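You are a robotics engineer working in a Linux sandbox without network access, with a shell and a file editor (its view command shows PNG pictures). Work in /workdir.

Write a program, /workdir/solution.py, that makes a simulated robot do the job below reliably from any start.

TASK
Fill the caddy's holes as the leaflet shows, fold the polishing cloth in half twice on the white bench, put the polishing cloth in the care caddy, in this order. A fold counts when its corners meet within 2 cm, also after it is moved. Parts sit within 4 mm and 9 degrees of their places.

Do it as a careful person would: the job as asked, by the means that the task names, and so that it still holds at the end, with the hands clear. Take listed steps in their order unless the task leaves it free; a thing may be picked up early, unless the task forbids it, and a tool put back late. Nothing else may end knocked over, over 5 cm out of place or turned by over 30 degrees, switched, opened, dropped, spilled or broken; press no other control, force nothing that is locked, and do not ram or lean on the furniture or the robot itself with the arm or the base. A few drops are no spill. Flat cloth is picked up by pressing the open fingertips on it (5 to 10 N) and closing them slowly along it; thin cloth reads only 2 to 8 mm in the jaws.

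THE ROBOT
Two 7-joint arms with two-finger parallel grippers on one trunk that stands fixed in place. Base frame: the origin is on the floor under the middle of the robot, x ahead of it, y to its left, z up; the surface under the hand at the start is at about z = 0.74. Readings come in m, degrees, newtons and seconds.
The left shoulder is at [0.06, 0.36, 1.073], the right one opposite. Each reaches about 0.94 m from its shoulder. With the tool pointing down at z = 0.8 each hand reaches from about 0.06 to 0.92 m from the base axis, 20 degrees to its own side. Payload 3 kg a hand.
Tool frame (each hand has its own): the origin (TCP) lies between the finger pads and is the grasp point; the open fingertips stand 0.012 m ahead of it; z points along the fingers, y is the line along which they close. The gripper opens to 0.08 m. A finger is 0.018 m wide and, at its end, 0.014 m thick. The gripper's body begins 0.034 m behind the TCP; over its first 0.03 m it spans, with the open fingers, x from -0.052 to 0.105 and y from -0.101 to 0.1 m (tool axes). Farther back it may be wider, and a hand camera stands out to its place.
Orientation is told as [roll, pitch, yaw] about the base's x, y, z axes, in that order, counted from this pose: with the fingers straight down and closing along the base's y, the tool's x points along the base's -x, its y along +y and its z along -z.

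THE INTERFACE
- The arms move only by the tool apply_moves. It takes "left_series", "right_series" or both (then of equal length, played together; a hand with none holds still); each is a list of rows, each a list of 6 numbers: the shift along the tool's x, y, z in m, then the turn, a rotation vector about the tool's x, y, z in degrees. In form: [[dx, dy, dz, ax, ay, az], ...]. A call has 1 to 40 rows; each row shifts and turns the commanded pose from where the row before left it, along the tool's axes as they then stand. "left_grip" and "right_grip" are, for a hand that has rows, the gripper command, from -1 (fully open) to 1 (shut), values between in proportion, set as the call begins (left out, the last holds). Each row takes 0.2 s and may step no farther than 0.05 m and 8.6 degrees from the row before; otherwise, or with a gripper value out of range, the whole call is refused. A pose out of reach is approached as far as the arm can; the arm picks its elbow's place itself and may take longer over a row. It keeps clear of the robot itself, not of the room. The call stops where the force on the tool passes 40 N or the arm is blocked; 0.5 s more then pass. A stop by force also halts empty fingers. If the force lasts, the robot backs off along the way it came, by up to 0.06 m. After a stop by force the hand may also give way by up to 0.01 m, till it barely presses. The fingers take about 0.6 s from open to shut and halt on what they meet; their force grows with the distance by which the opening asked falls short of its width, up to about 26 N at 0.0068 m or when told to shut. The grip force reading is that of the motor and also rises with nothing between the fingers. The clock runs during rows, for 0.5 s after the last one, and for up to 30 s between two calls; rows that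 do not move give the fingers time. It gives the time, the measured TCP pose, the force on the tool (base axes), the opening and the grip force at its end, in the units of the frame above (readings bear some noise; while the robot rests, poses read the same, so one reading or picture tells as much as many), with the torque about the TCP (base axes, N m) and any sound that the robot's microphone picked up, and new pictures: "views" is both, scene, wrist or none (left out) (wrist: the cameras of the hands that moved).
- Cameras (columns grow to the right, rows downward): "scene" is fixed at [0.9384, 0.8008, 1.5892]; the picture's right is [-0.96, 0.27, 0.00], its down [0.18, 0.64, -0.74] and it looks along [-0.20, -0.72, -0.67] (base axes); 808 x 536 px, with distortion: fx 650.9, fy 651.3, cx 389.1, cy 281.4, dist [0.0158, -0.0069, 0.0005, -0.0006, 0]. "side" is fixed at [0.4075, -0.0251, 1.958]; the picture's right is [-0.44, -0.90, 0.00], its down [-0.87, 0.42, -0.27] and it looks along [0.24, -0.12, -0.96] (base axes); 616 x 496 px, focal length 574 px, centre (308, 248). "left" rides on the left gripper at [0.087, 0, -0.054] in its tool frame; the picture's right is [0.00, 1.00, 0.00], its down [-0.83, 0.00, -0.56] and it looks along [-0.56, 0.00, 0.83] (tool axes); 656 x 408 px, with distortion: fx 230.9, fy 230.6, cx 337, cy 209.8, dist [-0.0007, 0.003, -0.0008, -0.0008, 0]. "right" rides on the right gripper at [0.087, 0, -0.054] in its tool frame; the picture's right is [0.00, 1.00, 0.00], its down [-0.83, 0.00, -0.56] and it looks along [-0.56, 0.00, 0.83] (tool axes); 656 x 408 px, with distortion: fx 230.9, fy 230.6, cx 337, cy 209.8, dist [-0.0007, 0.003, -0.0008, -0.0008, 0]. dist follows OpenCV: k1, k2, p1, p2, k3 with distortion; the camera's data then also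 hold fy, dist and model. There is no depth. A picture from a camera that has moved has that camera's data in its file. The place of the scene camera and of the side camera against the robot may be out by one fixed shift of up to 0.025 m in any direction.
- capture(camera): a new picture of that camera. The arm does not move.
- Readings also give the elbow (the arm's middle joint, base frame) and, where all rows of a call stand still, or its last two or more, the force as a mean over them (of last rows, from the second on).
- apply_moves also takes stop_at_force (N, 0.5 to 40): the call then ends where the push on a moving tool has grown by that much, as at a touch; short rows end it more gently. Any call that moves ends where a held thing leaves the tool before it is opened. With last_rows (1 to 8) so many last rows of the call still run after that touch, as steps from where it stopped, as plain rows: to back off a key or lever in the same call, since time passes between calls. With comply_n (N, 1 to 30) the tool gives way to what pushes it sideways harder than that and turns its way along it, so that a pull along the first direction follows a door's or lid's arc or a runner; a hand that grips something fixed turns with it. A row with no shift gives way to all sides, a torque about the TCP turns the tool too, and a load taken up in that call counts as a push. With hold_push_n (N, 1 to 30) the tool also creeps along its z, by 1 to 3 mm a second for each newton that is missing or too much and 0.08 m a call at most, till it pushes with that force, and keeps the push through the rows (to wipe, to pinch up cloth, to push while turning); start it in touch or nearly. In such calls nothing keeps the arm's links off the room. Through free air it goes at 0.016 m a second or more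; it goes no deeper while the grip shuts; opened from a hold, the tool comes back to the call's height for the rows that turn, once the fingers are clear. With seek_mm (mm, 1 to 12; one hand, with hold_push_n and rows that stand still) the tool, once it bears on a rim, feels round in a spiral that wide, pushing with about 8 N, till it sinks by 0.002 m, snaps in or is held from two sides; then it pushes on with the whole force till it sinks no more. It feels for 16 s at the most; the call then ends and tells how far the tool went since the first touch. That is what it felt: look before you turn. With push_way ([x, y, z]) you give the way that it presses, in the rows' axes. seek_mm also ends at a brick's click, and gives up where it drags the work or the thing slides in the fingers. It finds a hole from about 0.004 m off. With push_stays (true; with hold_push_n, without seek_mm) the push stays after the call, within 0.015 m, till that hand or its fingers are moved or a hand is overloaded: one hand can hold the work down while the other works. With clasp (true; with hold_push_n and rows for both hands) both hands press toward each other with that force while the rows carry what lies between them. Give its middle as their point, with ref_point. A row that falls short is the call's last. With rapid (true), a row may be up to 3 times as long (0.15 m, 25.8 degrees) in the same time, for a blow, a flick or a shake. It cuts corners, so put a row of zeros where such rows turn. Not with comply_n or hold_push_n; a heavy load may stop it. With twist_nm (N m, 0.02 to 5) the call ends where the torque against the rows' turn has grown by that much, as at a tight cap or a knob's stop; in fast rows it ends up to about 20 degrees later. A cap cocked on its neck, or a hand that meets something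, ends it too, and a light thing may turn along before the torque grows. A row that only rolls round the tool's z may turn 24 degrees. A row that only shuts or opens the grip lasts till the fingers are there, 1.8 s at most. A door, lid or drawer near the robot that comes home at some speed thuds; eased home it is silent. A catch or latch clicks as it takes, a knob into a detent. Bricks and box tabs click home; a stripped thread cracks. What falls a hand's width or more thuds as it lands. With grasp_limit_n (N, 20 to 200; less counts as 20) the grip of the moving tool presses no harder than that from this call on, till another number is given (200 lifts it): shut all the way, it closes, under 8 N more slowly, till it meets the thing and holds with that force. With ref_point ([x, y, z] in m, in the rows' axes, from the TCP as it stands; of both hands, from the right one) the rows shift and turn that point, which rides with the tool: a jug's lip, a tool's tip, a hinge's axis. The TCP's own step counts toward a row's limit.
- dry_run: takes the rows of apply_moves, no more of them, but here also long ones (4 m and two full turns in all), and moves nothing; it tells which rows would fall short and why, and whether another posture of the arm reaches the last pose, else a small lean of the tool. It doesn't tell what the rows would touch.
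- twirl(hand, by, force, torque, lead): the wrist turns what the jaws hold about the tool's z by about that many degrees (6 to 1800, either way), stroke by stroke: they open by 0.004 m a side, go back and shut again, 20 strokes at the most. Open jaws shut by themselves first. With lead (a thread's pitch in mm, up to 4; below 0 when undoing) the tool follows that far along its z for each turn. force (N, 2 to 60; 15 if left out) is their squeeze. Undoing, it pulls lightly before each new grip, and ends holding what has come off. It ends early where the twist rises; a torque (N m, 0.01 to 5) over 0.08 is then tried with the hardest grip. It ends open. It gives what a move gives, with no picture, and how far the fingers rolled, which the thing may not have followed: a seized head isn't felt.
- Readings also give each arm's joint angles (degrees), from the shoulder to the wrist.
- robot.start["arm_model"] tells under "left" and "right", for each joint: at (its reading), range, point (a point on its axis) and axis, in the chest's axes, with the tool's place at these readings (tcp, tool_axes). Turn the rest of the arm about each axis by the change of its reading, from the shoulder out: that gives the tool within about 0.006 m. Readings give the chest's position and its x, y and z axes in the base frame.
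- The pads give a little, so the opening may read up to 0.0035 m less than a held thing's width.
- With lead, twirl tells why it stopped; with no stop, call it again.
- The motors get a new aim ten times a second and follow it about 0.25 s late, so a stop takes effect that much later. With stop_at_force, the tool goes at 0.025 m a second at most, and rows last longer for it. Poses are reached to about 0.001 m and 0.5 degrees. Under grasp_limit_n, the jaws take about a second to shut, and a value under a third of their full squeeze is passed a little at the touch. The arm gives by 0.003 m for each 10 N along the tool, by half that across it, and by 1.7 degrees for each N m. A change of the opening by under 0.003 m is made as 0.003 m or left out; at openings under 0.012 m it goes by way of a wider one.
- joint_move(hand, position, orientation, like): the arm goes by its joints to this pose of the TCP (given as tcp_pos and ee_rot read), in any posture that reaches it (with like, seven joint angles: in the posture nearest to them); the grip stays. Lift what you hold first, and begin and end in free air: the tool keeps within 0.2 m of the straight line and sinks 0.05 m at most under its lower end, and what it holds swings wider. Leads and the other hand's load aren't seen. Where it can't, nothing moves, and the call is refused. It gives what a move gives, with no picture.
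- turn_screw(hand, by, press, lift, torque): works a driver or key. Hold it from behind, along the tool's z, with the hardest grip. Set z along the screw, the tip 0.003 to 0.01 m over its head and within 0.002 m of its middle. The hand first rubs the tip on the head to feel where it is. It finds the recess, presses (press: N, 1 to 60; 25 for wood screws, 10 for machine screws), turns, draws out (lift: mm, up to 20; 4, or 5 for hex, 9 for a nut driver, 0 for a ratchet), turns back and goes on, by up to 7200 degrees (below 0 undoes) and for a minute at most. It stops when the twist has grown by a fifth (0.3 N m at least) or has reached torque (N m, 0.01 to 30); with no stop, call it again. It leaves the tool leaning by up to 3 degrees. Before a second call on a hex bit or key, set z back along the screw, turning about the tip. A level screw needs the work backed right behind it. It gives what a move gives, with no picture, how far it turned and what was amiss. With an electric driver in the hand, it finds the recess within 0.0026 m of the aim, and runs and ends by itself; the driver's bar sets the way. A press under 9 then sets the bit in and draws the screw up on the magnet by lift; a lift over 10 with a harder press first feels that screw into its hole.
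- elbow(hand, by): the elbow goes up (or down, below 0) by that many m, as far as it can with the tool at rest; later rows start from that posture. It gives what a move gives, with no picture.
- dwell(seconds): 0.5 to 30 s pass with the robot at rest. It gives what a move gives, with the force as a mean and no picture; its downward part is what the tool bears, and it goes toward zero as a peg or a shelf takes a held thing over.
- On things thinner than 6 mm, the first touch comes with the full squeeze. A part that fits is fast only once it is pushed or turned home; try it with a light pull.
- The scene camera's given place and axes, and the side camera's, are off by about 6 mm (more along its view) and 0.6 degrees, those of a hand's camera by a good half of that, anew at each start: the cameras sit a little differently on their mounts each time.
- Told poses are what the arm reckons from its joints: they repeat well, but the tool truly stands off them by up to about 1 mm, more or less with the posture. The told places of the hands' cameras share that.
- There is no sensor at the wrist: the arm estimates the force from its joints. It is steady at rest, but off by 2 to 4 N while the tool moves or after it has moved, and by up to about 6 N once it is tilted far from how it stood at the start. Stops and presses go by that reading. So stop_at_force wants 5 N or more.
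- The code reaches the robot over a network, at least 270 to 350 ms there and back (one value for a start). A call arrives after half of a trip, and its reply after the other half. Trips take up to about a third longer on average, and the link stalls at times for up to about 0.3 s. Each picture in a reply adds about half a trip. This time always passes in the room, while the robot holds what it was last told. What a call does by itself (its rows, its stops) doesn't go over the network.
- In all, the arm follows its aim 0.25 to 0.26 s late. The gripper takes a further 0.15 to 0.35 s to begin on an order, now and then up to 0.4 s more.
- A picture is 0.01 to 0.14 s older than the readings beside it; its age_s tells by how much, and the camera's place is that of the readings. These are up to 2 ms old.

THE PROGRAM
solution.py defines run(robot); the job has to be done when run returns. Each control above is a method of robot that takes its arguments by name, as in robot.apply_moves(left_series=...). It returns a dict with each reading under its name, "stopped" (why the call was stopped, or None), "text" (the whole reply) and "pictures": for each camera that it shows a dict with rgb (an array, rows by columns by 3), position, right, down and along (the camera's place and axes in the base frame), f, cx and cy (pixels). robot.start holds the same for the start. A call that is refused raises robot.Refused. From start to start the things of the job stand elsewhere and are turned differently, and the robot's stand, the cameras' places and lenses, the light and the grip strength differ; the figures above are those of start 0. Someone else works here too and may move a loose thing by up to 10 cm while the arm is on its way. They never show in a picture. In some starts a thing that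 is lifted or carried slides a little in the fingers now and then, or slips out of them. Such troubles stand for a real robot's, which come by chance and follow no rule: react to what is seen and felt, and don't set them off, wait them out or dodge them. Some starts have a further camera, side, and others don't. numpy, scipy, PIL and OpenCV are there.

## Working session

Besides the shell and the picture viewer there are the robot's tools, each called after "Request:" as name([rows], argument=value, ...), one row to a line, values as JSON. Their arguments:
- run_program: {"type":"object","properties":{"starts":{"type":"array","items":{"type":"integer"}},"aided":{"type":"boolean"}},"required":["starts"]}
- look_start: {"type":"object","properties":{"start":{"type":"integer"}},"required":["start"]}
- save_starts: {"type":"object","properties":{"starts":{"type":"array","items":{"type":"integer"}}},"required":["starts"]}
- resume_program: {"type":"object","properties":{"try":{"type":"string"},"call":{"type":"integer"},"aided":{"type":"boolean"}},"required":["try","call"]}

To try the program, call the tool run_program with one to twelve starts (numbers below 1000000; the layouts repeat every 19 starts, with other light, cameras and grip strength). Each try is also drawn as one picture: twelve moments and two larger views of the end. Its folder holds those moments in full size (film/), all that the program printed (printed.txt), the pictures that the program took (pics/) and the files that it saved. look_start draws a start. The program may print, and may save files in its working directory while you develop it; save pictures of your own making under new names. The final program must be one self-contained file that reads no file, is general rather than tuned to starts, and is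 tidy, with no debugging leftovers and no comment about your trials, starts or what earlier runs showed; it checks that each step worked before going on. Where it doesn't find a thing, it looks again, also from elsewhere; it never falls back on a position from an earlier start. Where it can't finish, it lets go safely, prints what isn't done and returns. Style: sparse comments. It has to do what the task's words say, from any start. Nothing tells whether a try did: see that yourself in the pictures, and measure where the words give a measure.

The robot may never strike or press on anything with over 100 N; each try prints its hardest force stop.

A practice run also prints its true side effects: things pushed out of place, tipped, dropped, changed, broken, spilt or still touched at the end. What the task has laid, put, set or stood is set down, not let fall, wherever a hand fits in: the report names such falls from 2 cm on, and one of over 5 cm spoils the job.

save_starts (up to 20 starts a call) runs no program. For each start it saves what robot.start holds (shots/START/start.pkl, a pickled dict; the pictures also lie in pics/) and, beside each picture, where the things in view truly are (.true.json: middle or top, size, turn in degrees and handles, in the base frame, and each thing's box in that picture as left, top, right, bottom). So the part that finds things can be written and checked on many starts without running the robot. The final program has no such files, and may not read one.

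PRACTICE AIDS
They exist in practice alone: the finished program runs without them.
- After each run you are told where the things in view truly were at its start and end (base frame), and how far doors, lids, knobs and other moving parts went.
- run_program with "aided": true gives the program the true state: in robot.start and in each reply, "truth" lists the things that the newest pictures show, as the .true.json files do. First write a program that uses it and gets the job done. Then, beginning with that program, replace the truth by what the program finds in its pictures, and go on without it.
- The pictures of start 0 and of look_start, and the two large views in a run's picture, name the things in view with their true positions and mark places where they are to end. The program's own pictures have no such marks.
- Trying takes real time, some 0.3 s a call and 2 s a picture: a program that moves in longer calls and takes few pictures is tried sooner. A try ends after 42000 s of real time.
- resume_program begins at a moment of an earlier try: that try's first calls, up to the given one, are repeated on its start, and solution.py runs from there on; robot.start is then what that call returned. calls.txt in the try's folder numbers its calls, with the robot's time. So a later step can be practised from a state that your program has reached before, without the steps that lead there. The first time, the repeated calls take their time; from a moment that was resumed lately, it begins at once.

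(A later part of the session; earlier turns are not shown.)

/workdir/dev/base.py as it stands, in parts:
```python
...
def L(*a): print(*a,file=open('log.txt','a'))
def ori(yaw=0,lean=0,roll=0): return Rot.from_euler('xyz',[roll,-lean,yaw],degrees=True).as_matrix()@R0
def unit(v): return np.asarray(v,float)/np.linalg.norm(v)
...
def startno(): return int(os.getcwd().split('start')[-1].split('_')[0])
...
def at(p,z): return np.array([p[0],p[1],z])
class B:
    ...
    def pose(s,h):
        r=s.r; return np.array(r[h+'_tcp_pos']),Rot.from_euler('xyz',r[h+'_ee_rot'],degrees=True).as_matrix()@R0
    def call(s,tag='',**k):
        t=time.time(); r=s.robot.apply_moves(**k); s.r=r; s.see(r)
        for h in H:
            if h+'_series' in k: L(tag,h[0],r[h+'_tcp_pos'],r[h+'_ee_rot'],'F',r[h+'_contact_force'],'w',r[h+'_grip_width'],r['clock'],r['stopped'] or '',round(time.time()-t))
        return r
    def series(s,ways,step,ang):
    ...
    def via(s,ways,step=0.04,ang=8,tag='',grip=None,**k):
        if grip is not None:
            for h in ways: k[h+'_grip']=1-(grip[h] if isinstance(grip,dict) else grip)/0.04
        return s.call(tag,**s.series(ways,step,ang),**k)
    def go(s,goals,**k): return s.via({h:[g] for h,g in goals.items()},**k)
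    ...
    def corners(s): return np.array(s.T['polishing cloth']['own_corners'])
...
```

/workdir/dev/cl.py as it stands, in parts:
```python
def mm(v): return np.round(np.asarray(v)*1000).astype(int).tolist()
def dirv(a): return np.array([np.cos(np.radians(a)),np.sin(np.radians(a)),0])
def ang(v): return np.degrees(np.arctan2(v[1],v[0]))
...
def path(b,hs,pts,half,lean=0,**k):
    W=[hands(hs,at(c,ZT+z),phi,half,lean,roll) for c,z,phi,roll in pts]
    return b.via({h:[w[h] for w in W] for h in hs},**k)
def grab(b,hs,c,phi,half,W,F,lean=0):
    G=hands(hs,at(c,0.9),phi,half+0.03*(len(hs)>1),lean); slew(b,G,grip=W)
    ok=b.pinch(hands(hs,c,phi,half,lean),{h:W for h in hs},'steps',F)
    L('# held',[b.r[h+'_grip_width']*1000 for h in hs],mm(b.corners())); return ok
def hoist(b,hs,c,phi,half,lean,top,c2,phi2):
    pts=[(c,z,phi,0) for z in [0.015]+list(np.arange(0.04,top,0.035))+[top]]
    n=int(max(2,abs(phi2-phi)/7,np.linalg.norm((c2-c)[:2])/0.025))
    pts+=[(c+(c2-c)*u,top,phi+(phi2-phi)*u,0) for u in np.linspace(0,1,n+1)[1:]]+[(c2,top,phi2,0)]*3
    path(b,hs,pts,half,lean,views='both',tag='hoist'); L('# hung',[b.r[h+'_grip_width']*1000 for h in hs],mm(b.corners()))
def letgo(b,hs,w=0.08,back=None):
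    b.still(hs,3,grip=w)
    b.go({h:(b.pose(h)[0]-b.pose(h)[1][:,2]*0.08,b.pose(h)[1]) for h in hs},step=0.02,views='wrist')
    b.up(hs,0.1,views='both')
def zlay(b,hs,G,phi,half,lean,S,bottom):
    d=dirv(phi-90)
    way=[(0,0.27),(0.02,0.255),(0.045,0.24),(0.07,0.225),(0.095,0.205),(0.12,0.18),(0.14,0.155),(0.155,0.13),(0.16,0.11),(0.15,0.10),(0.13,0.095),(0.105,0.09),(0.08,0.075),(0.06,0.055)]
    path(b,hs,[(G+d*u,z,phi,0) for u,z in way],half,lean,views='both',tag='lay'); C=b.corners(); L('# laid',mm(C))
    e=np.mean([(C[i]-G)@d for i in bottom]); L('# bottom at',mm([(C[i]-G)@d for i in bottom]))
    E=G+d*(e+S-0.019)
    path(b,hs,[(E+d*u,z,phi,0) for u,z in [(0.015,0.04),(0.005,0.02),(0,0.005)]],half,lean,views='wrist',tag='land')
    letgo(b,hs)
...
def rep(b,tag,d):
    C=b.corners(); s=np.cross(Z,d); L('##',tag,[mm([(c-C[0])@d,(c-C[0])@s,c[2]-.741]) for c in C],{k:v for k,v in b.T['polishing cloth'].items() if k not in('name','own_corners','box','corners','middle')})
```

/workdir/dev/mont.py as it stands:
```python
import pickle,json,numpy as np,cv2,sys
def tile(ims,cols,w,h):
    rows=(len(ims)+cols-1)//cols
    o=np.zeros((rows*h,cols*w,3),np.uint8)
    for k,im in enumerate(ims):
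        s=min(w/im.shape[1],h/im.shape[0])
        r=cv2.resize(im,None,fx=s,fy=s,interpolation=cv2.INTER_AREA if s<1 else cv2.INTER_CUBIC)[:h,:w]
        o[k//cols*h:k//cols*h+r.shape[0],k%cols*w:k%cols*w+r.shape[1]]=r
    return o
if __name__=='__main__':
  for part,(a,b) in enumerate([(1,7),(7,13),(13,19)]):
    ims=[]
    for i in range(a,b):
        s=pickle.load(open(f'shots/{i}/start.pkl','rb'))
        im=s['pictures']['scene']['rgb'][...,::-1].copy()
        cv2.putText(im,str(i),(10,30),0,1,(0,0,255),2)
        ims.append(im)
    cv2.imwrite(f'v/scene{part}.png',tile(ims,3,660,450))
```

View /workdir/v/a.png

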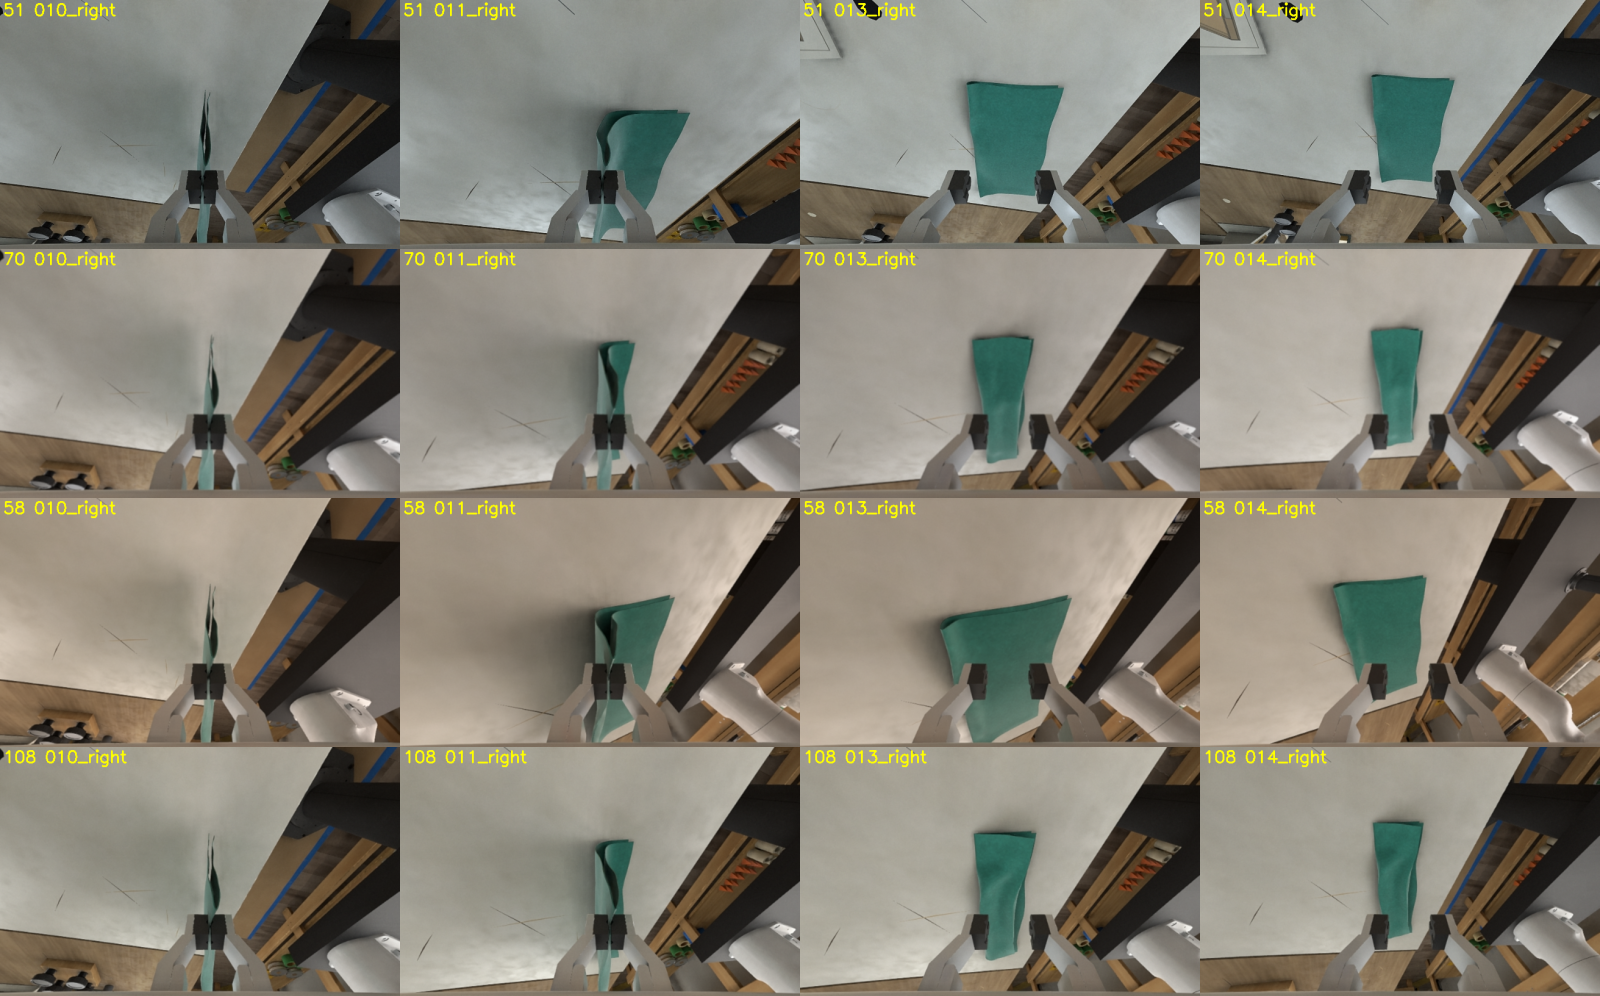

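```bash
cd /workdir && for s in 58 77 96; do grep -E "^#" runs/009_start$s/log.txt | cut -c1-140| tail -n +3; echo; done; grep -E "^lay" runs/009_start70/log.txt runs/009_start51/log.txt runs/009_start108/log.txt| cut -c1-170; python3 - <<'EOF'
import glob,cv2,sys
sys.path.insert(0,'dev')
from mont import tile
ims=[]
for s,c in ((58,'right'),(77,'right'),(96,'right'),(96,'left')):
    fs=sorted(glob.glob(f'runs/009_start{s}/pics/*_{c}.png'))
    for f in fs[6:10] if s==58 else [fs[i] for i in (6,-5,-3,-2)]:
        im=cv2.imread(f)[60:400,100:570]; cv2.putText(im,f'{s} '+f[-13:-4],(5,25),0,0.8,(0,255,255),2); ims.append(im)
cv2.imwrite('v/a.png',tile(ims,4,360,260))
EOF
```

```text
# laid [[408, 375, 741], [482, 82, 742], [490, 80, 741], [417, 373, 741]]
## fold1 [[0, 0, 0], [-3, -304, 1], [4, -307, 0], [8, -5, 0]] {'centre': [0.519, 0.244, 0.741], 'top_z': 0.756, 'lies_open': 0.53}
# held [1.8] [[412, 358, 741], [476, 105, 741], [490, 89, 741], [421, 368, 741]]
# hung [1.8] [[386, 187, 751], [411, 182, 754], [501, 174, 741], [429, 324, 741]]
## hung [[0, 0, 10], [25, -5, 13], [115, -13, 0], [43, 137, 0]] {'centre': [0.443, 0.24, 0.805], 'top_z': 0.909, 'lies_open': 0.17}
# laid [[426, 143, 741], [423, 187, 741], [507, 176, 741], [429, 324, 742]]
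## fold2 [[0, 0, 0], [-4, 46, 0], [82, 35, 0], [4, 182, 1]] {'centre': [0.479, 0.253, 0.758], 'top_z': 0.804, 'lies_open': 0.24}

# laid [[430, 381, 741], [508, 88, 742], [512, 85, 741], [440, 379, 741]]
## fold1 [[0, 0, 0], [-1, -303, 1], [2, -307, 0], [9, -5, 0]] {'centre': [0.542, 0.248, 0.741], 'top_z': 0.753, 'lies_open': 0.53}
# held [3.9] [[435, 363, 741], [525, 77, 757], [533, 76, 741], [444, 361, 741]]
# hung [3.4] [[558, 136, 750], [625, 156, 1016], [627, 166, 1011], [591, 150, 745]]
## hung [[0, 0, 9], [67, 20, 275], [69, 30, 270], [33, 14, 4]] {'centre': [0.596, 0.209, 0.898], 'top_z': 1.039, 'lies_open': 0.08}
# laid [[577, 156, 741], [553, 178, 775], [556, 182, 778], [609, 188, 741]]
# bottom at [13, -19]
## fold2 [[0, 0, 0], [-15, -3, 1], [-7, 3, 1], [33, 32, 0]] {'centre': [0.519, 0.241, 0.751], 'top_z': 0.78, 'lies_open': 0.25}

# laid [[405, 374, 741], [482, 82, 742], [490, 79, 741], [415, 372, 741]]
## fold1 [[0, 0, 0], [0, -303, 1], [5, -308, 0], [9, -5, 0]] {'centre': [0.519, 0.242, 0.741], 'top_z': 0.755, 'lies_open': 0.53}
# held [7.6, 3.7] [[410, 355, 741], [484, 97, 744], [489, 99, 740], [420, 354, 741]]
# hung [3.2, 3.7] [[408, 354, 741], [484, 96, 747], [489, 97, 744], [420, 355, 741]]
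## hung [[0, 0, 0], [76, -258, 6], [81, -257, 3], [12, 1, 0]] {'centre': [0.521, 0.228, 0.743], 'top_z': 0.761, 'lies_open': 0.47}
# laid [[550, 141, 741], [530, 157, 795], [530, 162, 792], [561, 155, 740]]
# bottom at [40, 29]
## fold2 [[0, 0, 0], [3, 14, 6], [2, 19, 5], [12, 14, -1]] {'centre': [0.51, 0.226, 0.745], 'top_z': 0.762, 'lies_open': 0.26}

runs/009_start70/log.txt:lay l [0.5701, 0.412, 0.8518] [-11.9, -0.1, -75.0] F [2.2, -0.2, -1.5] w 0.002 22.6  41
runs/009_start70/log.txt:lay r [0.6324, 0.1571, 0.8557] [10.8, 0.0, 105.0] F [0.2, 1.0, -0.1] w 0.002 22.6  41
runs/009_start51/log.txt:lay l [0.6182, 0.4241, 0.8036] [-0.2, -0.1, -75.0] F [0.4, -2.4, -0.6] w 0.002 21.4  41
runs/009_start51/log.txt:lay r [0.6692, 0.1671, 0.8194] [-0.1, 0.0, 105.1] F [-1.2, 3.2, -0.2] w 0.002 21.4  41
runs/009_start108/log.txt:lay l [0.5691, 0.4123, 0.8512] [-12.0, 0.2, -74.7] F [-1.3, -0.6, 0.1] w 0.002 22.3  38
runs/009_start108/log.txt:lay r [0.6313, 0.1574, 0.8553] [10.8, 0.1, 105.3] F [0.2, 0.5, 0.5] w 0.002 22.3  38
```

View /workdir/v/a.png

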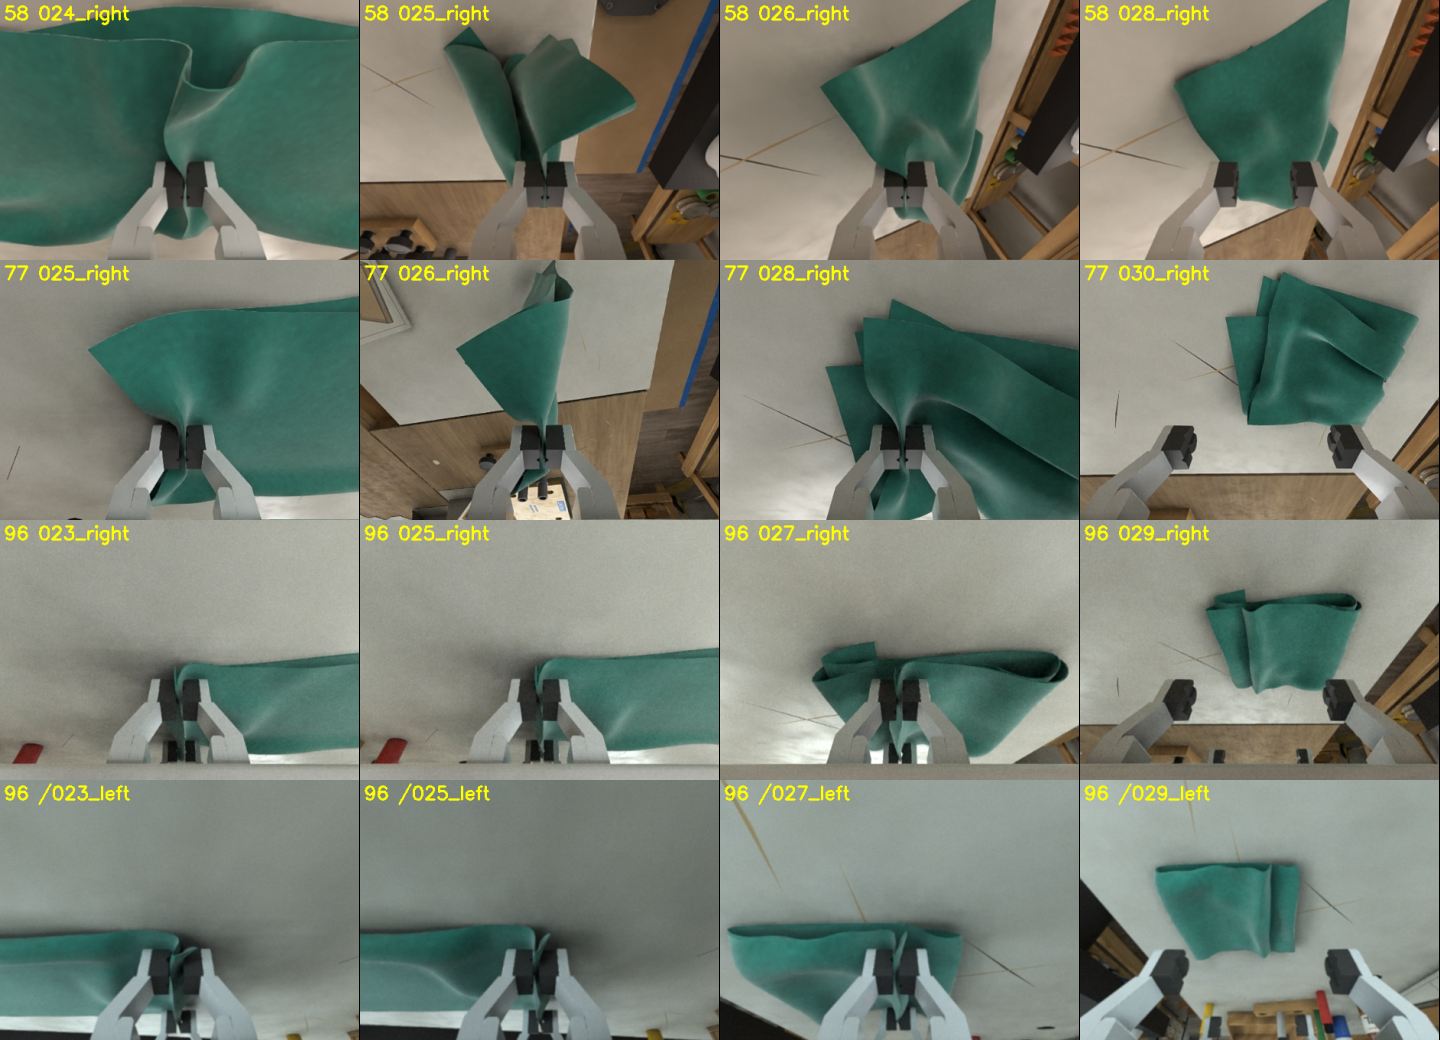

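```bash
cd /workdir
python3 - <<'EOF'
s=open('dev/base.py').read()
s=s.replace("        return s.call(tag,**s.series(ways,step,ang),**k)","""        r=s.call(tag,**s.series(ways,step,ang),**k)
        if any(np.linalg.norm(s.pose(h)[0]-ways[h][-1][0])>0.006 for h in ways): L('!! short',r['text'][:330].replace('\\n','|'))
        return r""")
open('dev/base.py','w').write(s)
EOF
cat > dev/e8.py <<'EOF'
VAR={0:dict(f2='S',W=.04,F=7,ins=.02),1:dict(f2='S',W=.06,F=7,ins=.02),2:dict(f2='S',W=.05,F=12,ins=.012),
 3:dict(f2='S',W=.078,F=6,ins=.015),4:dict(f2='Z',W=.04,on=0,F=7,ins=.02),5:dict(f2='Z',W=.04,on=-.008,F=7,ins=.015)}
SW=[(0,0.135),(0.02,0.118),(0.045,0.098),(0.07,0.075),(0.095,0.05),(0.118,0.026),(0.135,0.012),(0.145,0.008)]
def slay2(b,hs,G,d,phi,half,lean,w,way=SW):
    path(b,hs,[(G+d*u,z,phi,0) for u,z in way],half,lean,views='wrist',tag='lay'); L('# laid',mm(b.corners()))
    letgo(b,hs,w)
def run(robot):
    b=B(robot); C=b.corners(); V=VAR[startno()//19%6]; L(V)
    x0=b.T['white benchT']['top'][0]-0.33; yr=C[:,1].min()+0.01
    phi=ang(C[0]+C[3]-C[1]-C[2]); d=dirv(phi-90); p1=22; d1=dirv(p1+90); cs=np.array([x0+0.185,yr+0.123,0]); G=cs-d1*0.072
    c=C.mean(0)+d*0.0035
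    if not grab(b,H,c,phi,0.131,0.04,7): return
    hoist(b,H,c,phi,0.131,0,0.16,G-d1*0.02,p1); slay2(b,H,G,d1,p1,0.131,0,0.05)
    rep(b,'fold1',d1)
    C=b.corners(); r=(C[1]+C[2])/2; l=(C[0]+C[3])/2; e=unit(at(l-r,0)); dd=np.cross(Z,e)
    p2=ang(dd); half=0.075-V['ins']; lean=5
    G=np.array([x0+0.04,yr+0.09,0]); d2=dirv(5); p3=95
    if V['f2']=='Z':
        c=r+dd*0.075+e*(V['W']/2+V['on'])
        if not grab(b,H,c,p2,half,V['W'],V['F'],lean): return
        hoist(b,H,c,p2,half,lean,0.285,G-d2*0.01,p3); rep(b,'hung',d2)
        zlay(b,H,G,p3,half,lean,V['W']+V['on'],(0,3))
    else:
        c=(r+l)/2+dd*0.075-e*0.004
        if not grab(b,H,c,p2,half,V['W'],V['F'],lean): return
        hoist(b,H,c,p2,half,lean,0.16,G-d2*0.02,p3); rep(b,'hung',d2)
        dz=(V['W']-0.04)/2; slay2(b,H,G,d2,p3,half,lean,0.05,[(u*(1-dz/0.135),max(0.008,z*(1-dz/0.135))) for u,z in SW])
    rep(b,'fold2',d2)
    b.go({'left':(np.array([0.5,0.55,1.0]),ori(-45))})
    K=b.corners().mean(0); s2=np.cross(Z,d2)
    if startno()%19==1: o=-unit(d2+s2); c=K-o*0.032; W=0.05; n=0.17
    else: o=-d2; c=K+s2*0.05-o*0.018; W=0.045; n=0.115
    ph=ang(o)-90; ph+=360*(ph<-90)
    if not grab(b,['right'],c,ph,0,W,7): return
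    hoist(b,['right'],c,ph,0,0,n+0.04,c-o*(n+0.03),ph); rep(b,'hung',d2)
    slay2(b,['right'],c-o*(n+0.01),o,ph,0,0,0.08,[(u*n/0.131,max(0.007,z*n/0.131)) for u,z in SW]); rep(b,'moved',d2)
EOF
cat dev/base.py dev/cl.py dev/e8.py > solution.py; python3 -c "import solution"
```

```text
(no output)
```

Request:
run_program(starts=[1,6,20,25,39,44,58,63,77,82,96,101], aided=true)

```text
start 1: the program ran to its end; ended at 85 s after 37 calls; force stops 0; side effects: none; picture: runs/010_start1/film.png
truly, at the start (base frame, m): care caddy middle [0.578, -0.296, 0.758], turned -93.0 degrees; polish bottle middle [0.764, -0.227, 0.798], turned 81.0 degrees; oil bottle middle [0.773, -0.066, 0.791], turned -161.0 degrees; yellow wax crayon middle [0.415, -0.097, 0.776], turned 7.0 degrees; touch-up marker middle [0.584, -0.1, 0.794], turned -78.0 degrees; red wax crayon middle [0.666, -0.023, 0.776], turned 59.0 degrees; stencil brush middle [0.666, -0.082, 0.797], turned -78.0 degrees; polishing cloth middle [0.609, 0.206, 0.74], its own corners [[0.468, 0.377, 0.741], [0.439, 0.076, 0.741], [0.741, 0.042, 0.741], [0.769, 0.342, 0.741]], 100% lying open; white bench top [0.71, -0.015, 0.74], turned -90.0 degrees; care caddy top [0.548, -0.294, 0.746], turned -93.0 degrees; marker holder middle [0.604, -0.096, 0.75], turned -78.0 degrees; care kit leaflet middle [0.934, -0.02, 0.873], turned -94.0 degrees
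truly, at the end (base frame, m): care caddy middle [0.578, -0.296, 0.758], turned -93.0 degrees; polish bottle middle [0.764, -0.227, 0.798], turned 81.0 degrees; oil bottle middle [0.773, -0.066, 0.791], turned -161.0 degrees; yellow wax crayon middle [0.415, -0.097, 0.776], turned 7.0 degrees; touch-up marker middle [0.584, -0.1, 0.794], turned -78.0 degrees; red wax crayon middle [0.666, -0.023, 0.776], turned 59.0 degrees; stencil brush middle [0.666, -0.082, 0.797], turned -78.0 degrees; polishing cloth middle [0.553, 0.278, 0.753], its own corners [[0.539, 0.269, 0.756], [0.457, 0.279, 0.741], [0.512, 0.187, 0.741], [0.502, 0.281, 0.748]], 26% lying open; white bench top [0.71, -0.015, 0.74], turned -90.0 degrees; care caddy top [0.548, -0.294, 0.746], turned -93.0 degrees; leg foot middle [0.75, 0.62, 0.773], turned -90.0 degrees; leg foot middle [0.75, 0.71, 0.773], turned -90.0 degrees; leg tube middle [0.7, 0.792, 0.784], turned -90.0 degrees; foot holder middle [0.795, 0.665, 0.751], turned -90.0 degrees; leg foot middle [0.84, 0.62, 0.773], turned -90.0 degrees; leg tube middle [0.77, 0.792, 0.784], turned -90.0 degrees

start 6: the program ran to its end; ended at 96 s after 37 calls; force stops 0; side effects: none; picture: runs/010_start6/film.png
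truly, at the start (base frame, m): care caddy middle [0.621, -0.385, 0.758], turned -177.0 degrees; polish bottle middle [0.683, -0.169, 0.798], turned 58.0 degrees; oil bottle middle [0.779, -0.141, 0.791], turned 28.0 degrees; yellow wax crayon middle [0.446, -0.258, 0.776], turned -115.0 degrees; touch-up marker middle [0.495, -0.168, 0.794], turned -100.0 degrees; red wax crayon middle [0.795, -0.281, 0.776], turned 128.0 degrees; stencil brush middle [0.578, -0.182, 0.797], turned -100.0 degrees; polishing cloth middle [0.634, 0.094, 0.74], its own corners [[0.47, 0.243, 0.741], [0.485, -0.059, 0.741], [0.789, -0.049, 0.741], [0.773, 0.252, 0.741]], 100% lying open; white bench top [0.76, -0.115, 0.74], turned -90.0 degrees; care caddy top [0.62, -0.356, 0.746], turned -177.0 degrees; marker holder middle [0.516, -0.171, 0.75], turned -100.0 degrees
truly, at the end (base frame, m): care caddy middle [0.621, -0.385, 0.758], turned -177.0 degrees; polish bottle middle [0.683, -0.169, 0.798], turned 58.0 degrees; oil bottle middle [0.779, -0.141, 0.791], turned 28.0 degrees; yellow wax crayon middle [0.446, -0.258, 0.776], turned -115.0 degrees; touch-up marker middle [0.495, -0.168, 0.794], turned -100.0 degrees; red wax crayon middle [0.795, -0.281, 0.776], turned 128.0 degrees; stencil brush middle [0.578, -0.182, 0.797], turned -100.0 degrees; polishing cloth middle [0.543, 0.086, 0.75], its own corners [[0.527, 0.06, 0.741], [0.471, 0.079, 0.741], [0.488, 0.036, 0.741], [0.506, 0.087, 0.74]], 27% lying open; white bench top [0.76, -0.115, 0.74], turned -90.0 degrees; care caddy top [0.62, -0.356, 0.746], turned -177.0 degrees; marker holder middle [0.516, -0.171, 0.75], turned -100.0 degrees; leg tube middle [0.75, 0.692, 0.784], turned -90.0 degrees; leg foot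 middle [0.8, 0.52, 0.773], turned -90.0 degrees; leg foot middle [0.8, 0.61, 0.773], turned -90.0 degrees; leg tube middle [0.82, 0.692, 0.784], turned -90.0 degrees; foot holder middle [0.845, 0.565, 0.751], turned -90.0 degrees

start 20: the program ran to its end; ended at 96 s after 37 calls; force stops 0; side effects: none; picture: runs/010_start20/film.png
truly, at the start (base frame, m): care caddy middle [0.578, -0.296, 0.758], turned -93.0 degrees; polish bottle middle [0.764, -0.227, 0.798], turned 81.0 degrees; oil bottle middle [0.773, -0.066, 0.791], turned -161.0 degrees; yellow wax crayon middle [0.415, -0.097, 0.776], turned 7.0 degrees; touch-up marker middle [0.584, -0.1, 0.794], turned -78.0 degrees; red wax crayon middle [0.666, -0.023, 0.776], turned 59.0 degrees; stencil brush middle [0.666, -0.082, 0.797], turned -78.0 degrees; polishing cloth middle [0.609, 0.206, 0.74], its own corners [[0.468, 0.377, 0.741], [0.439, 0.076, 0.741], [0.741, 0.042, 0.741], [0.769, 0.342, 0.741]], 100% lying open; white bench top [0.71, -0.015, 0.74], turned -90.0 degrees; care caddy top [0.548, -0.294, 0.746], turned -93.0 degrees; marker holder middle [0.604, -0.096, 0.75], turned -78.0 degrees
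truly, at the end (base frame, m): care caddy middle [0.578, -0.296, 0.758], turned -93.0 degrees; polish bottle middle [0.764, -0.227, 0.798], turned 81.0 degrees; oil bottle middle [0.773, -0.066, 0.791], turned -161.0 degrees; yellow wax crayon middle [0.415, -0.097, 0.776], turned 7.0 degrees; touch-up marker middle [0.584, -0.1, 0.794], turned -78.0 degrees; red wax crayon middle [0.666, -0.023, 0.776], turned 59.0 degrees; stencil brush middle [0.666, -0.082, 0.797], turned -78.0 degrees; polishing cloth middle [0.535, 0.251, 0.751], its own corners [[0.473, 0.155, 0.741], [0.456, 0.265, 0.744], [0.503, 0.267, 0.749], [0.532, 0.156, 0.742]], 25% lying open; white bench top [0.71, -0.015, 0.74], turned -90.0 degrees; care caddy top [0.548, -0.294, 0.746], turned -93.0 degrees; leg foot middle [0.75, 0.62, 0.773], turned -90.0 degrees; leg foot middle [0.75, 0.71, 0.773], turned -90.0 degrees; leg tube middle [0.7, 0.792, 0.784], turned -90.0 degrees; foot holder middle [0.795, 0.665, 0.751], turned -90.0 degrees; marker holder middle [0.604, -0.096, 0.75], turned -78.0 degrees

start 25: the program ran to its end; ended at 95 s after 37 calls; force stops 0; side effects: none; picture: runs/010_start25/film.png
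truly, at the start (base frame, m): care caddy middle [0.621, -0.385, 0.758], turned -177.0 degrees; polish bottle middle [0.683, -0.169, 0.798], turned 58.0 degrees; oil bottle middle [0.779, -0.141, 0.791], turned 28.0 degrees; yellow wax crayon middle [0.446, -0.258, 0.776], turned -115.0 degrees; touch-up marker middle [0.495, -0.168, 0.794], turned -100.0 degrees; red wax crayon middle [0.795, -0.281, 0.776], turned 128.0 degrees; stencil brush middle [0.578, -0.182, 0.797], turned -100.0 degrees; polishing cloth middle [0.634, 0.094, 0.74], its own corners [[0.47, 0.243, 0.741], [0.485, -0.059, 0.741], [0.789, -0.049, 0.741], [0.773, 0.252, 0.741]], 100% lying open; white bench top [0.76, -0.115, 0.74], turned -90.0 degrees; care caddy top [0.62, -0.356, 0.746], turned -177.0 degrees; marker holder middle [0.516, -0.171, 0.75], turned -100.0 degrees; care kit leaflet middle [0.968, -0.104, 0.873], turned -94.0 degrees
truly, at the end (base frame, m): care caddy middle [0.621, -0.385, 0.758], turned -177.0 degrees; polish bottle middle [0.683, -0.169, 0.798], turned 58.0 degrees; oil bottle middle [0.779, -0.141, 0.791], turned 28.0 degrees; yellow wax crayon middle [0.446, -0.258, 0.776], turned -115.0 degrees; touch-up marker middle [0.495, -0.168, 0.794], turned -100.0 degrees; red wax crayon middle [0.795, -0.281, 0.776], turned 128.0 degrees; stencil brush middle [0.578, -0.182, 0.797], turned -100.0 degrees; polishing cloth middle [0.532, 0.057, 0.747], its own corners [[0.466, -0.004, 0.741], [0.506, 0.043, 0.742], [0.486, 0.022, 0.743], [0.47, -0.01, 0.741]], 27% lying open; white bench top [0.76, -0.115, 0.74], turned -90.0 degrees; care caddy top [0.62, -0.356, 0.746], turned -177.0 degrees; marker holder middle [0.516, -0.171, 0.75], turned -100.0 degrees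; leg tube middle [0.75, 0.692, 0.784], turned -90.0 degrees; leg foot middle [0.8, 0.52, 0.773], turned -90.0 degrees; leg foot middle [0.8, 0.61, 0.773], turned -90.0 degrees; leg tube middle [0.82, 0.692, 0.784], turned -90.0 degrees; foot holder middle [0.845, 0.565, 0.751], turned -90.0 degrees

start 39: the program ran to its end; ended at 93 s after 37 calls; force stops 0; side effects: none; picture: runs/010_start39/film.png
truly, at the start (base frame, m): care caddy middle [0.578, -0.296, 0.758], turned -93.0 degrees; polish bottle middle [0.764, -0.227, 0.798], turned 81.0 degrees; oil bottle middle [0.773, -0.066, 0.791], turned -161.0 degrees; yellow wax crayon middle [0.415, -0.097, 0.776], turned 7.0 degrees; touch-up marker middle [0.584, -0.1, 0.794], turned -78.0 degrees; red wax crayon middle [0.666, -0.023, 0.776], turned 59.0 degrees; stencil brush middle [0.666, -0.082, 0.797], turned -78.0 degrees; polishing cloth middle [0.609, 0.206, 0.74], its own corners [[0.468, 0.377, 0.741], [0.439, 0.076, 0.741], [0.741, 0.042, 0.741], [0.769, 0.342, 0.741]], 100% lying open; white bench top [0.71, -0.015, 0.74], turned -90.0 degrees; care caddy top [0.548, -0.294, 0.746], turned -93.0 degrees; marker holder middle [0.604, -0.096, 0.75], turned -78.0 degrees; care kit leaflet middle [0.934, -0.02, 0.873], turned -94.0 degrees
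truly, at the end (base frame, m): care caddy middle [0.578, -0.296, 0.758], turned -93.0 degrees; polish bottle middle [0.764, -0.227, 0.798], turned 81.0 degrees; oil bottle middle [0.773, -0.066, 0.791], turned -161.0 degrees; yellow wax crayon middle [0.415, -0.097, 0.776], turned 7.0 degrees; touch-up marker middle [0.584, -0.1, 0.794], turned -78.0 degrees; red wax crayon middle [0.666, -0.023, 0.776], turned 59.0 degrees; stencil brush middle [0.666, -0.082, 0.797], turned -78.0 degrees; polishing cloth middle [0.505, 0.181, 0.746], its own corners [[0.538, 0.133, 0.741], [0.454, 0.075, 0.741], [0.454, 0.064, 0.741], [0.56, 0.142, 0.741]], 35% lying open; white bench top [0.71, -0.015, 0.74], turned -90.0 degrees; care caddy top [0.548, -0.294, 0.746], turned -93.0 degrees; marker holder middle [0.604, -0.096, 0.75], turned -78.0 degrees; leg foot middle [0.75, 0.62, 0.773], turned -90.0 degrees; foot holder middle [0.795, 0.665, 0.751], turned -90.0 degrees; leg foot middle [0.84, 0.62, 0.773], turned -90.0 degrees; leg foot middle [0.84, 0.71, 0.773], turned -90.0 degrees

start 44: the program ran to its end; ended at 94 s after 37 calls; force stops 0; side effects: none; picture: runs/010_start44/film.png
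truly, at the start (base frame, m): care caddy middle [0.621, -0.385, 0.758], turned -177.0 degrees; polish bottle middle [0.683, -0.168, 0.798], turned 58.0 degrees; oil bottle middle [0.779, -0.141, 0.791], turned 28.0 degrees; yellow wax crayon middle [0.446, -0.258, 0.776], turned -115.0 degrees; touch-up marker middle [0.495, -0.168, 0.794], turned -100.0 degrees; red wax crayon middle [0.795, -0.281, 0.776], turned 128.0 degrees; stencil brush middle [0.578, -0.182, 0.797], turned -100.0 degrees; polishing cloth middle [0.634, 0.094, 0.74], its own corners [[0.47, 0.243, 0.741], [0.485, -0.059, 0.741], [0.789, -0.049, 0.741], [0.773, 0.252, 0.741]], 100% lying open; white bench top [0.76, -0.115, 0.74], turned -90.0 degrees; care caddy top [0.62, -0.356, 0.746], turned -177.0 degrees; marker holder middle [0.516, -0.171, 0.75], turned -100.0 degrees
truly, at the end (base frame, m): care caddy middle [0.621, -0.385, 0.758], turned -177.0 degrees; polish bottle middle [0.683, -0.168, 0.798], turned 58.0 degrees; oil bottle middle [0.779, -0.141, 0.791], turned 28.0 degrees; yellow wax crayon middle [0.446, -0.258, 0.776], turned -115.0 degrees; touch-up marker middle [0.495, -0.168, 0.794], turned -100.0 degrees; red wax crayon middle [0.795, -0.281, 0.776], turned 128.0 degrees; stencil brush middle [0.578, -0.182, 0.797], turned -100.0 degrees; polishing cloth middle [0.55, 0.043, 0.746], its own corners [[0.477, -0.02, 0.741], [0.486, -0.023, 0.742], [0.469, -0.02, 0.744], [0.509, -0.041, 0.741]], 27% lying open; white bench top [0.76, -0.115, 0.74], turned -90.0 degrees; care caddy top [0.62, -0.356, 0.746], turned -177.0 degrees; marker holder middle [0.516, -0.171, 0.75], turned -100.0 degrees; leg tube middle [0.75, 0.692, 0.784], turned -90.0 degrees; leg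 foot middle [0.8, 0.52, 0.773], turned -90.0 degrees; leg foot middle [0.8, 0.61, 0.773], turned -90.0 degrees; leg tube middle [0.82, 0.692, 0.784], turned -90.0 degrees; foot holder middle [0.845, 0.565, 0.751], turned -90.0 degrees

start 58: the program ran to its end; ended at 104 s after 37 calls; force stops 0; side effects: none; picture: runs/010_start58/film.png
truly, at the start (base frame, m): care caddy middle [0.578, -0.296, 0.758], turned -93.0 degrees; polish bottle middle [0.764, -0.227, 0.798], turned 81.0 degrees; oil bottle middle [0.773, -0.066, 0.791], turned -161.0 degrees; yellow wax crayon middle [0.415, -0.097, 0.776], turned 7.0 degrees; touch-up marker middle [0.584, -0.1, 0.794], turned -78.0 degrees; red wax crayon middle [0.666, -0.023, 0.776], turned 59.0 degrees; stencil brush middle [0.666, -0.082, 0.797], turned -78.0 degrees; polishing cloth middle [0.609, 0.206, 0.74], its own corners [[0.468, 0.377, 0.741], [0.439, 0.076, 0.741], [0.741, 0.042, 0.741], [0.769, 0.342, 0.741]], 100% lying open; white bench top [0.71, -0.015, 0.74], turned -90.0 degrees; care caddy top [0.548, -0.294, 0.746], turned -93.0 degrees; marker holder middle [0.604, -0.096, 0.75], turned -78.0 degrees
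truly, at the end (base frame, m): care caddy middle [0.578, -0.296, 0.758], turned -93.0 degrees; polish bottle middle [0.764, -0.227, 0.798], turned 81.0 degrees; oil bottle middle [0.773, -0.066, 0.791], turned -161.0 degrees; yellow wax crayon middle [0.415, -0.097, 0.776], turned 7.0 degrees; touch-up marker middle [0.584, -0.1, 0.794], turned -78.0 degrees; red wax crayon middle [0.666, -0.023, 0.776], turned 59.0 degrees; stencil brush middle [0.666, -0.082, 0.797], turned -78.0 degrees; polishing cloth middle [0.53, 0.175, 0.749], its own corners [[0.569, 0.134, 0.741], [0.463, 0.101, 0.741], [0.454, 0.061, 0.741], [0.587, 0.14, 0.741]], 33% lying open; white bench top [0.71, -0.015, 0.74], turned -90.0 degrees; care caddy top [0.548, -0.294, 0.746], turned -93.0 degrees; marker holder middle [0.604, -0.096, 0.75], turned -78.0 degrees; leg foot middle [0.75, 0.62, 0.773], turned -90.0 degrees; foot holder middle [0.795, 0.665, 0.751], turned -90.0 degrees; leg foot middle [0.84, 0.62, 0.773], turned -90.0 degrees

start 63: the program ran to its end; ended at 89 s after 37 calls; force stops 0; side effects: none; picture: runs/010_start63/film.png
truly, at the start (base frame, m): care caddy middle [0.621, -0.385, 0.758], turned -177.0 degrees; polish bottle middle [0.683, -0.168, 0.798], turned 58.0 degrees; oil bottle middle [0.779, -0.141, 0.791], turned 28.0 degrees; yellow wax crayon middle [0.446, -0.258, 0.776], turned -115.0 degrees; touch-up marker middle [0.495, -0.168, 0.794], turned -100.0 degrees; red wax crayon middle [0.795, -0.281, 0.776], turned 128.0 degrees; stencil brush middle [0.578, -0.182, 0.797], turned -100.0 degrees; polishing cloth middle [0.634, 0.094, 0.74], its own corners [[0.47, 0.243, 0.741], [0.485, -0.059, 0.741], [0.789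, -0.049, 0.741], [0.773, 0.252, 0.741]], 100% lying open; white bench top [0.76, -0.115, 0.74], turned -90.0 degrees; care caddy top [0.62, -0.356, 0.746], turned -177.0 degrees; marker holder middle [0.516, -0.171, 0.75], turned -100.0 degrees
truly, at the end (base frame, m): care caddy middle [0.621, -0.385, 0.758], turned -177.0 degrees; polish bottle middle [0.683, -0.168, 0.798], turned 58.0 degrees; oil bottle middle [0.779, -0.141, 0.791], turned 28.0 degrees; yellow wax crayon middle [0.446, -0.258, 0.776], turned -115.0 degrees; touch-up marker middle [0.495, -0.168, 0.794], turned -100.0 degrees; red wax crayon middle [0.795, -0.281, 0.776], turned 128.0 degrees; stencil brush middle [0.578, -0.182, 0.797], turned -100.0 degrees; polishing cloth middle [0.547, 0.054, 0.746], its own corners [[0.477, 0.012, 0.741], [0.476, -0.007, 0.741], [0.462, -0.014, 0.741], [0.499, -0.015, 0.743]], 29% lying open; white bench top [0.76, -0.115, 0.74], turned -90.0 degrees; care caddy top [0.62, -0.356, 0.746], turned -177.0 degrees; marker holder middle [0.516, -0.171, 0.75], turned -100.0 degrees; leg tube middle [0.75, 0.692, 0.784], turned -90.0 degrees; leg foot middle [0.8, 0.61, 0.773], turned -90.0 degrees; leg tube middle [0.82, 0.692, 0.784], turned -90.0 degrees; foot holder middle [0.845, 0.565, 0.751], turned -90.0 degrees; leg foot middle [0.89, 0.52, 0.773], turned -90.0 degrees

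start 77: the program ran to its end; ended at 95 s after 38 calls; force stops 0; side effects: none; picture: runs/010_start77/film.png
truly, at the start (base frame, m): care caddy middle [0.578, -0.296, 0.758], turned -93.0 degrees; polish bottle middle [0.764, -0.227, 0.798], turned 81.0 degrees; oil bottle middle [0.773, -0.066, 0.791], turned -161.0 degrees; yellow wax crayon middle [0.415, -0.097, 0.776], turned 7.0 degrees; touch-up marker middle [0.584, -0.1, 0.794], turned -78.0 degrees; red wax crayon middle [0.666, -0.023, 0.776], turned 59.0 degrees; stencil brush middle [0.666, -0.082, 0.797], turned -78.0 degrees; polishing cloth middle [0.609, 0.206, 0.74], its own corners [[0.468, 0.377, 0.741], [0.439, 0.076, 0.741], [0.741, 0.042, 0.741], [0.769, 0.342, 0.741]], 100% lying open; white bench top [0.71, -0.015, 0.74], turned -90.0 degrees; care caddy top [0.548, -0.294, 0.746], turned -93.0 degrees; marker holder middle [0.604, -0.096, 0.75], turned -78.0 degrees; care kit leaflet middle [0.934, -0.02, 0.873], turned -94.0 degrees
truly, at the end (base frame, m): care caddy middle [0.578, -0.296, 0.758], turned -93.0 degrees; polish bottle middle [0.764, -0.227, 0.798], turned 81.0 degrees; oil bottle middle [0.773, -0.066, 0.791], turned -161.0 degrees; yellow wax crayon middle [0.415, -0.097, 0.776], turned 7.0 degrees; touch-up marker middle [0.584, -0.1, 0.794], turned -78.0 degrees; red wax crayon middle [0.666, -0.023, 0.776], turned 59.0 degrees; stencil brush middle [0.666, -0.082, 0.797], turned -78.0 degrees; polishing cloth middle [0.581, 0.259, 0.753], its own corners [[0.494, 0.238, 0.741], [0.544, 0.247, 0.742], [0.469, 0.243, 0.741], [0.587, 0.154, 0.741]], 28% lying open; white bench top [0.71, -0.015, 0.74], turned -90.0 degrees; care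 caddy top [0.548, -0.294, 0.746], turned -93.0 degrees; leg foot middle [0.75, 0.62, 0.773], turned -90.0 degrees; leg foot middle [0.75, 0.71, 0.773], turned -90.0 degrees; leg tube middle [0.7, 0.792, 0.784], turned -90.0 degrees; foot holder middle [0.795, 0.665, 0.751], turned -90.0 degrees; leg foot middle [0.84, 0.62, 0.773], turned -90.0 degrees; leg tube middle [0.77, 0.792, 0.784], turned -90.0 degrees

start 82: the program ran to its end; ended at 89 s after 38 calls; force stops 0; side effects: none; picture: runs/010_start82/film.png
truly, at the start (base frame, m): care caddy middle [0.621, -0.385, 0.758], turned -177.0 degrees; polish bottle middle [0.683, -0.169, 0.798], turned 58.0 degrees; oil bottle middle [0.779, -0.141, 0.791], turned 28.0 degrees; yellow wax crayon middle [0.446, -0.258, 0.776], turned -115.0 degrees; touch-up marker middle [0.495, -0.168, 0.794], turned -100.0 degrees; red wax crayon middle [0.795, -0.281, 0.776], turned 128.0 degrees; stencil brush middle [0.578, -0.182, 0.797], turned -100.0 degrees; polishing cloth middle [0.634, 0.094, 0.74], its own corners [[0.47, 0.243, 0.741], [0.485, -0.059, 0.741], [0.789, -0.049, 0.741], [0.773, 0.252, 0.741]], 100% lying open; white bench top [0.76, -0.115, 0.74], turned -90.0 degrees; care caddy top [0.62, -0.356, 0.746], turned -177.0 degrees; marker holder middle [0.516, -0.171, 0.75], turned -100.0 degrees
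truly, at the end (base frame, m): care caddy middle [0.621, -0.385, 0.758], turned -177.0 degrees; polish bottle middle [0.683, -0.169, 0.798], turned 58.0 degrees; oil bottle middle [0.779, -0.141, 0.791], turned 28.0 degrees; yellow wax crayon middle [0.446, -0.258, 0.776], turned -115.0 degrees; touch-up marker middle [0.495, -0.168, 0.794], turned -100.0 degrees; red wax crayon middle [0.795, -0.281, 0.776], turned 128.0 degrees; stencil brush middle [0.578, -0.182, 0.797], turned -100.0 degrees; polishing cloth middle [0.568, 0.087, 0.748], its own corners [[0.452, 0.095, 0.741], [0.59, 0.089, 0.743], [0.549, 0.04, 0.743], [0.51, -0.012, 0.742]], 31% lying open; white bench top [0.76, -0.115, 0.74], turned -90.0 degrees; care caddy top [0.62, -0.356, 0.746], turned -177.0 degrees; marker holder middle [0.516, -0.171, 0.75], turned -100.0 degrees; leg tube middle [0.75, 0.692, 0.784], turned -90.0 degrees; leg foot middle [0.8, 0.52, 0.773], turned -90.0 degrees; leg foot middle [0.8, 0.61, 0.773], turned -90.0 degrees; leg tube middle [0.82, 0.692, 0.784], turned -90.0 degrees; foot holder middle [0.845, 0.565, 0.751], turned -90.0 degrees

start 96: the program ran to its end; ended at 80 s after 33 calls; force stops 0; side effects: care cloth is still touched; picture: runs/010_start96/film.png
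truly, at the start (base frame, m): care caddy middle [0.578, -0.295, 0.758], turned -93.0 degrees; polish bottle middle [0.764, -0.227, 0.798], turned 81.0 degrees; oil bottle middle [0.773, -0.065, 0.791], turned -161.0 degrees; yellow wax crayon middle [0.415, -0.097, 0.776], turned 7.0 degrees; touch-up marker middle [0.584, -0.1, 0.794], turned -78.0 degrees; red wax crayon middle [0.666, -0.023, 0.776], turned 59.0 degrees; stencil brush middle [0.666, -0.082, 0.797], turned -78.0 degrees; polishing cloth middle [0.609, 0.206, 0.74], its own corners [[0.468, 0.377, 0.741], [0.439, 0.077, 0.741], [0.741, 0.042, 0.741], [0.769, 0.342, 0.741]], 100% lying open; white bench top [0.71, -0.015, 0.74], turned -90.0 degrees; care caddy top [0.548, -0.294, 0.746], turned -93.0 degrees; marker holder middle [0.604, -0.096, 0.75], turned -78.0 degrees; care kit leaflet middle [0.934, -0.019, 0.873], turned -94.0 degrees
truly, at the end (base frame, m): care caddy middle [0.578, -0.295, 0.758], turned -93.0 degrees; polish bottle middle [0.764, -0.227, 0.798], turned 81.0 degrees; oil bottle middle [0.773, -0.065, 0.791], turned -161.0 degrees; yellow wax crayon middle [0.415, -0.097, 0.776], turned 7.0 degrees; touch-up marker middle [0.584, -0.1, 0.794], turned -78.0 degrees; red wax crayon middle [0.666, -0.023, 0.776], turned 59.0 degrees; stencil brush middle [0.666, -0.082, 0.797], turned -78.0 degrees; polishing cloth middle [0.489, 0.159, 0.748], its own corners [[0.405, 0.142, 0.741], [0.492, 0.166, 0.741], [0.427, 0.074, 0.741], [0.417, 0.076, 0.741]], 30% lying open; white bench top [0.71, -0.015, 0.74], turned -90.0 degrees; care caddy top [0.548, -0.294, 0.746], turned -93.0 degrees; marker holder middle [0.604, -0.096, 0.75], turned -78.0 degrees; leg foot middle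 [0.75, 0.62, 0.773], turned -90.0 degrees; leg foot middle [0.75, 0.71, 0.773], turned -90.0 degrees; foot holder middle [0.795, 0.665, 0.751], turned -90.0 degrees; leg foot middle [0.84, 0.62, 0.773], turned -90.0 degrees

start 101: the program ran to its end; ended at 98 s after 38 calls; force stops 0; side effects: none; picture: runs/010_start101/film.png
truly, at the start (base frame, m): care caddy middle [0.621, -0.385, 0.758], turned -177.0 degrees; polish bottle middle [0.683, -0.168, 0.798], turned 58.0 degrees; oil bottle middle [0.779, -0.141, 0.791], turned 28.0 degrees; yellow wax crayon middle [0.446, -0.258, 0.776], turned -115.0 degrees; touch-up marker middle [0.495, -0.168, 0.794], turned -100.0 degrees; red wax crayon middle [0.795, -0.281, 0.776], turned 128.0 degrees; stencil brush middle [0.578, -0.182, 0.797], turned -100.0 degrees; polishing cloth middle [0.634, 0.094, 0.74], its own corners [[0.47, 0.243, 0.741], [0.485, -0.059, 0.741], [0.789, -0.049, 0.741], [0.773, 0.252, 0.741]], 100% lying open; white bench top [0.76, -0.115, 0.74], turned -90.0 degrees; care caddy top [0.62, -0.356, 0.746], turned -177.0 degrees; marker holder middle [0.516, -0.171, 0.75], turned -100.0 degrees
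truly, at the end (base frame, m): care caddy middle [0.621, -0.385, 0.758], turned -177.0 degrees; polish bottle middle [0.683, -0.168, 0.798], turned 58.0 degrees; oil bottle middle [0.779, -0.141, 0.791], turned 28.0 degrees; yellow wax crayon middle [0.446, -0.258, 0.776], turned -115.0 degrees; touch-up marker middle [0.495, -0.168, 0.794], turned -100.0 degrees; red wax crayon middle [0.795, -0.281, 0.776], turned 128.0 degrees; stencil brush middle [0.578, -0.182, 0.797], turned -100.0 degrees; polishing cloth middle [0.579, 0.08, 0.749], its own corners [[0.534, 0.085, 0.741], [0.622, 0.043, 0.741], [0.487, 0.01, 0.742], [0.546, -0.022, 0.741]], 33% lying open; white bench top [0.76, -0.115, 0.74], turned -90.0 degrees; care caddy top [0.62, -0.356, 0.746], turned -177.0 degrees; marker holder middle [0.516, -0.171, 0.75], turned -100.0 degrees; leg tube middle [0.75, 0.692, 0.784], turned -90.0 degrees; leg foot middle [0.8, 0.52, 0.773], turned -90.0 degrees; leg foot middle [0.8, 0.61, 0.773], turned -90.0 degrees; leg tube middle [0.82, 0.692, 0.784], turned -90.0 degrees; foot holder middle [0.845, 0.565, 0.751], turned -90.0 degrees
```

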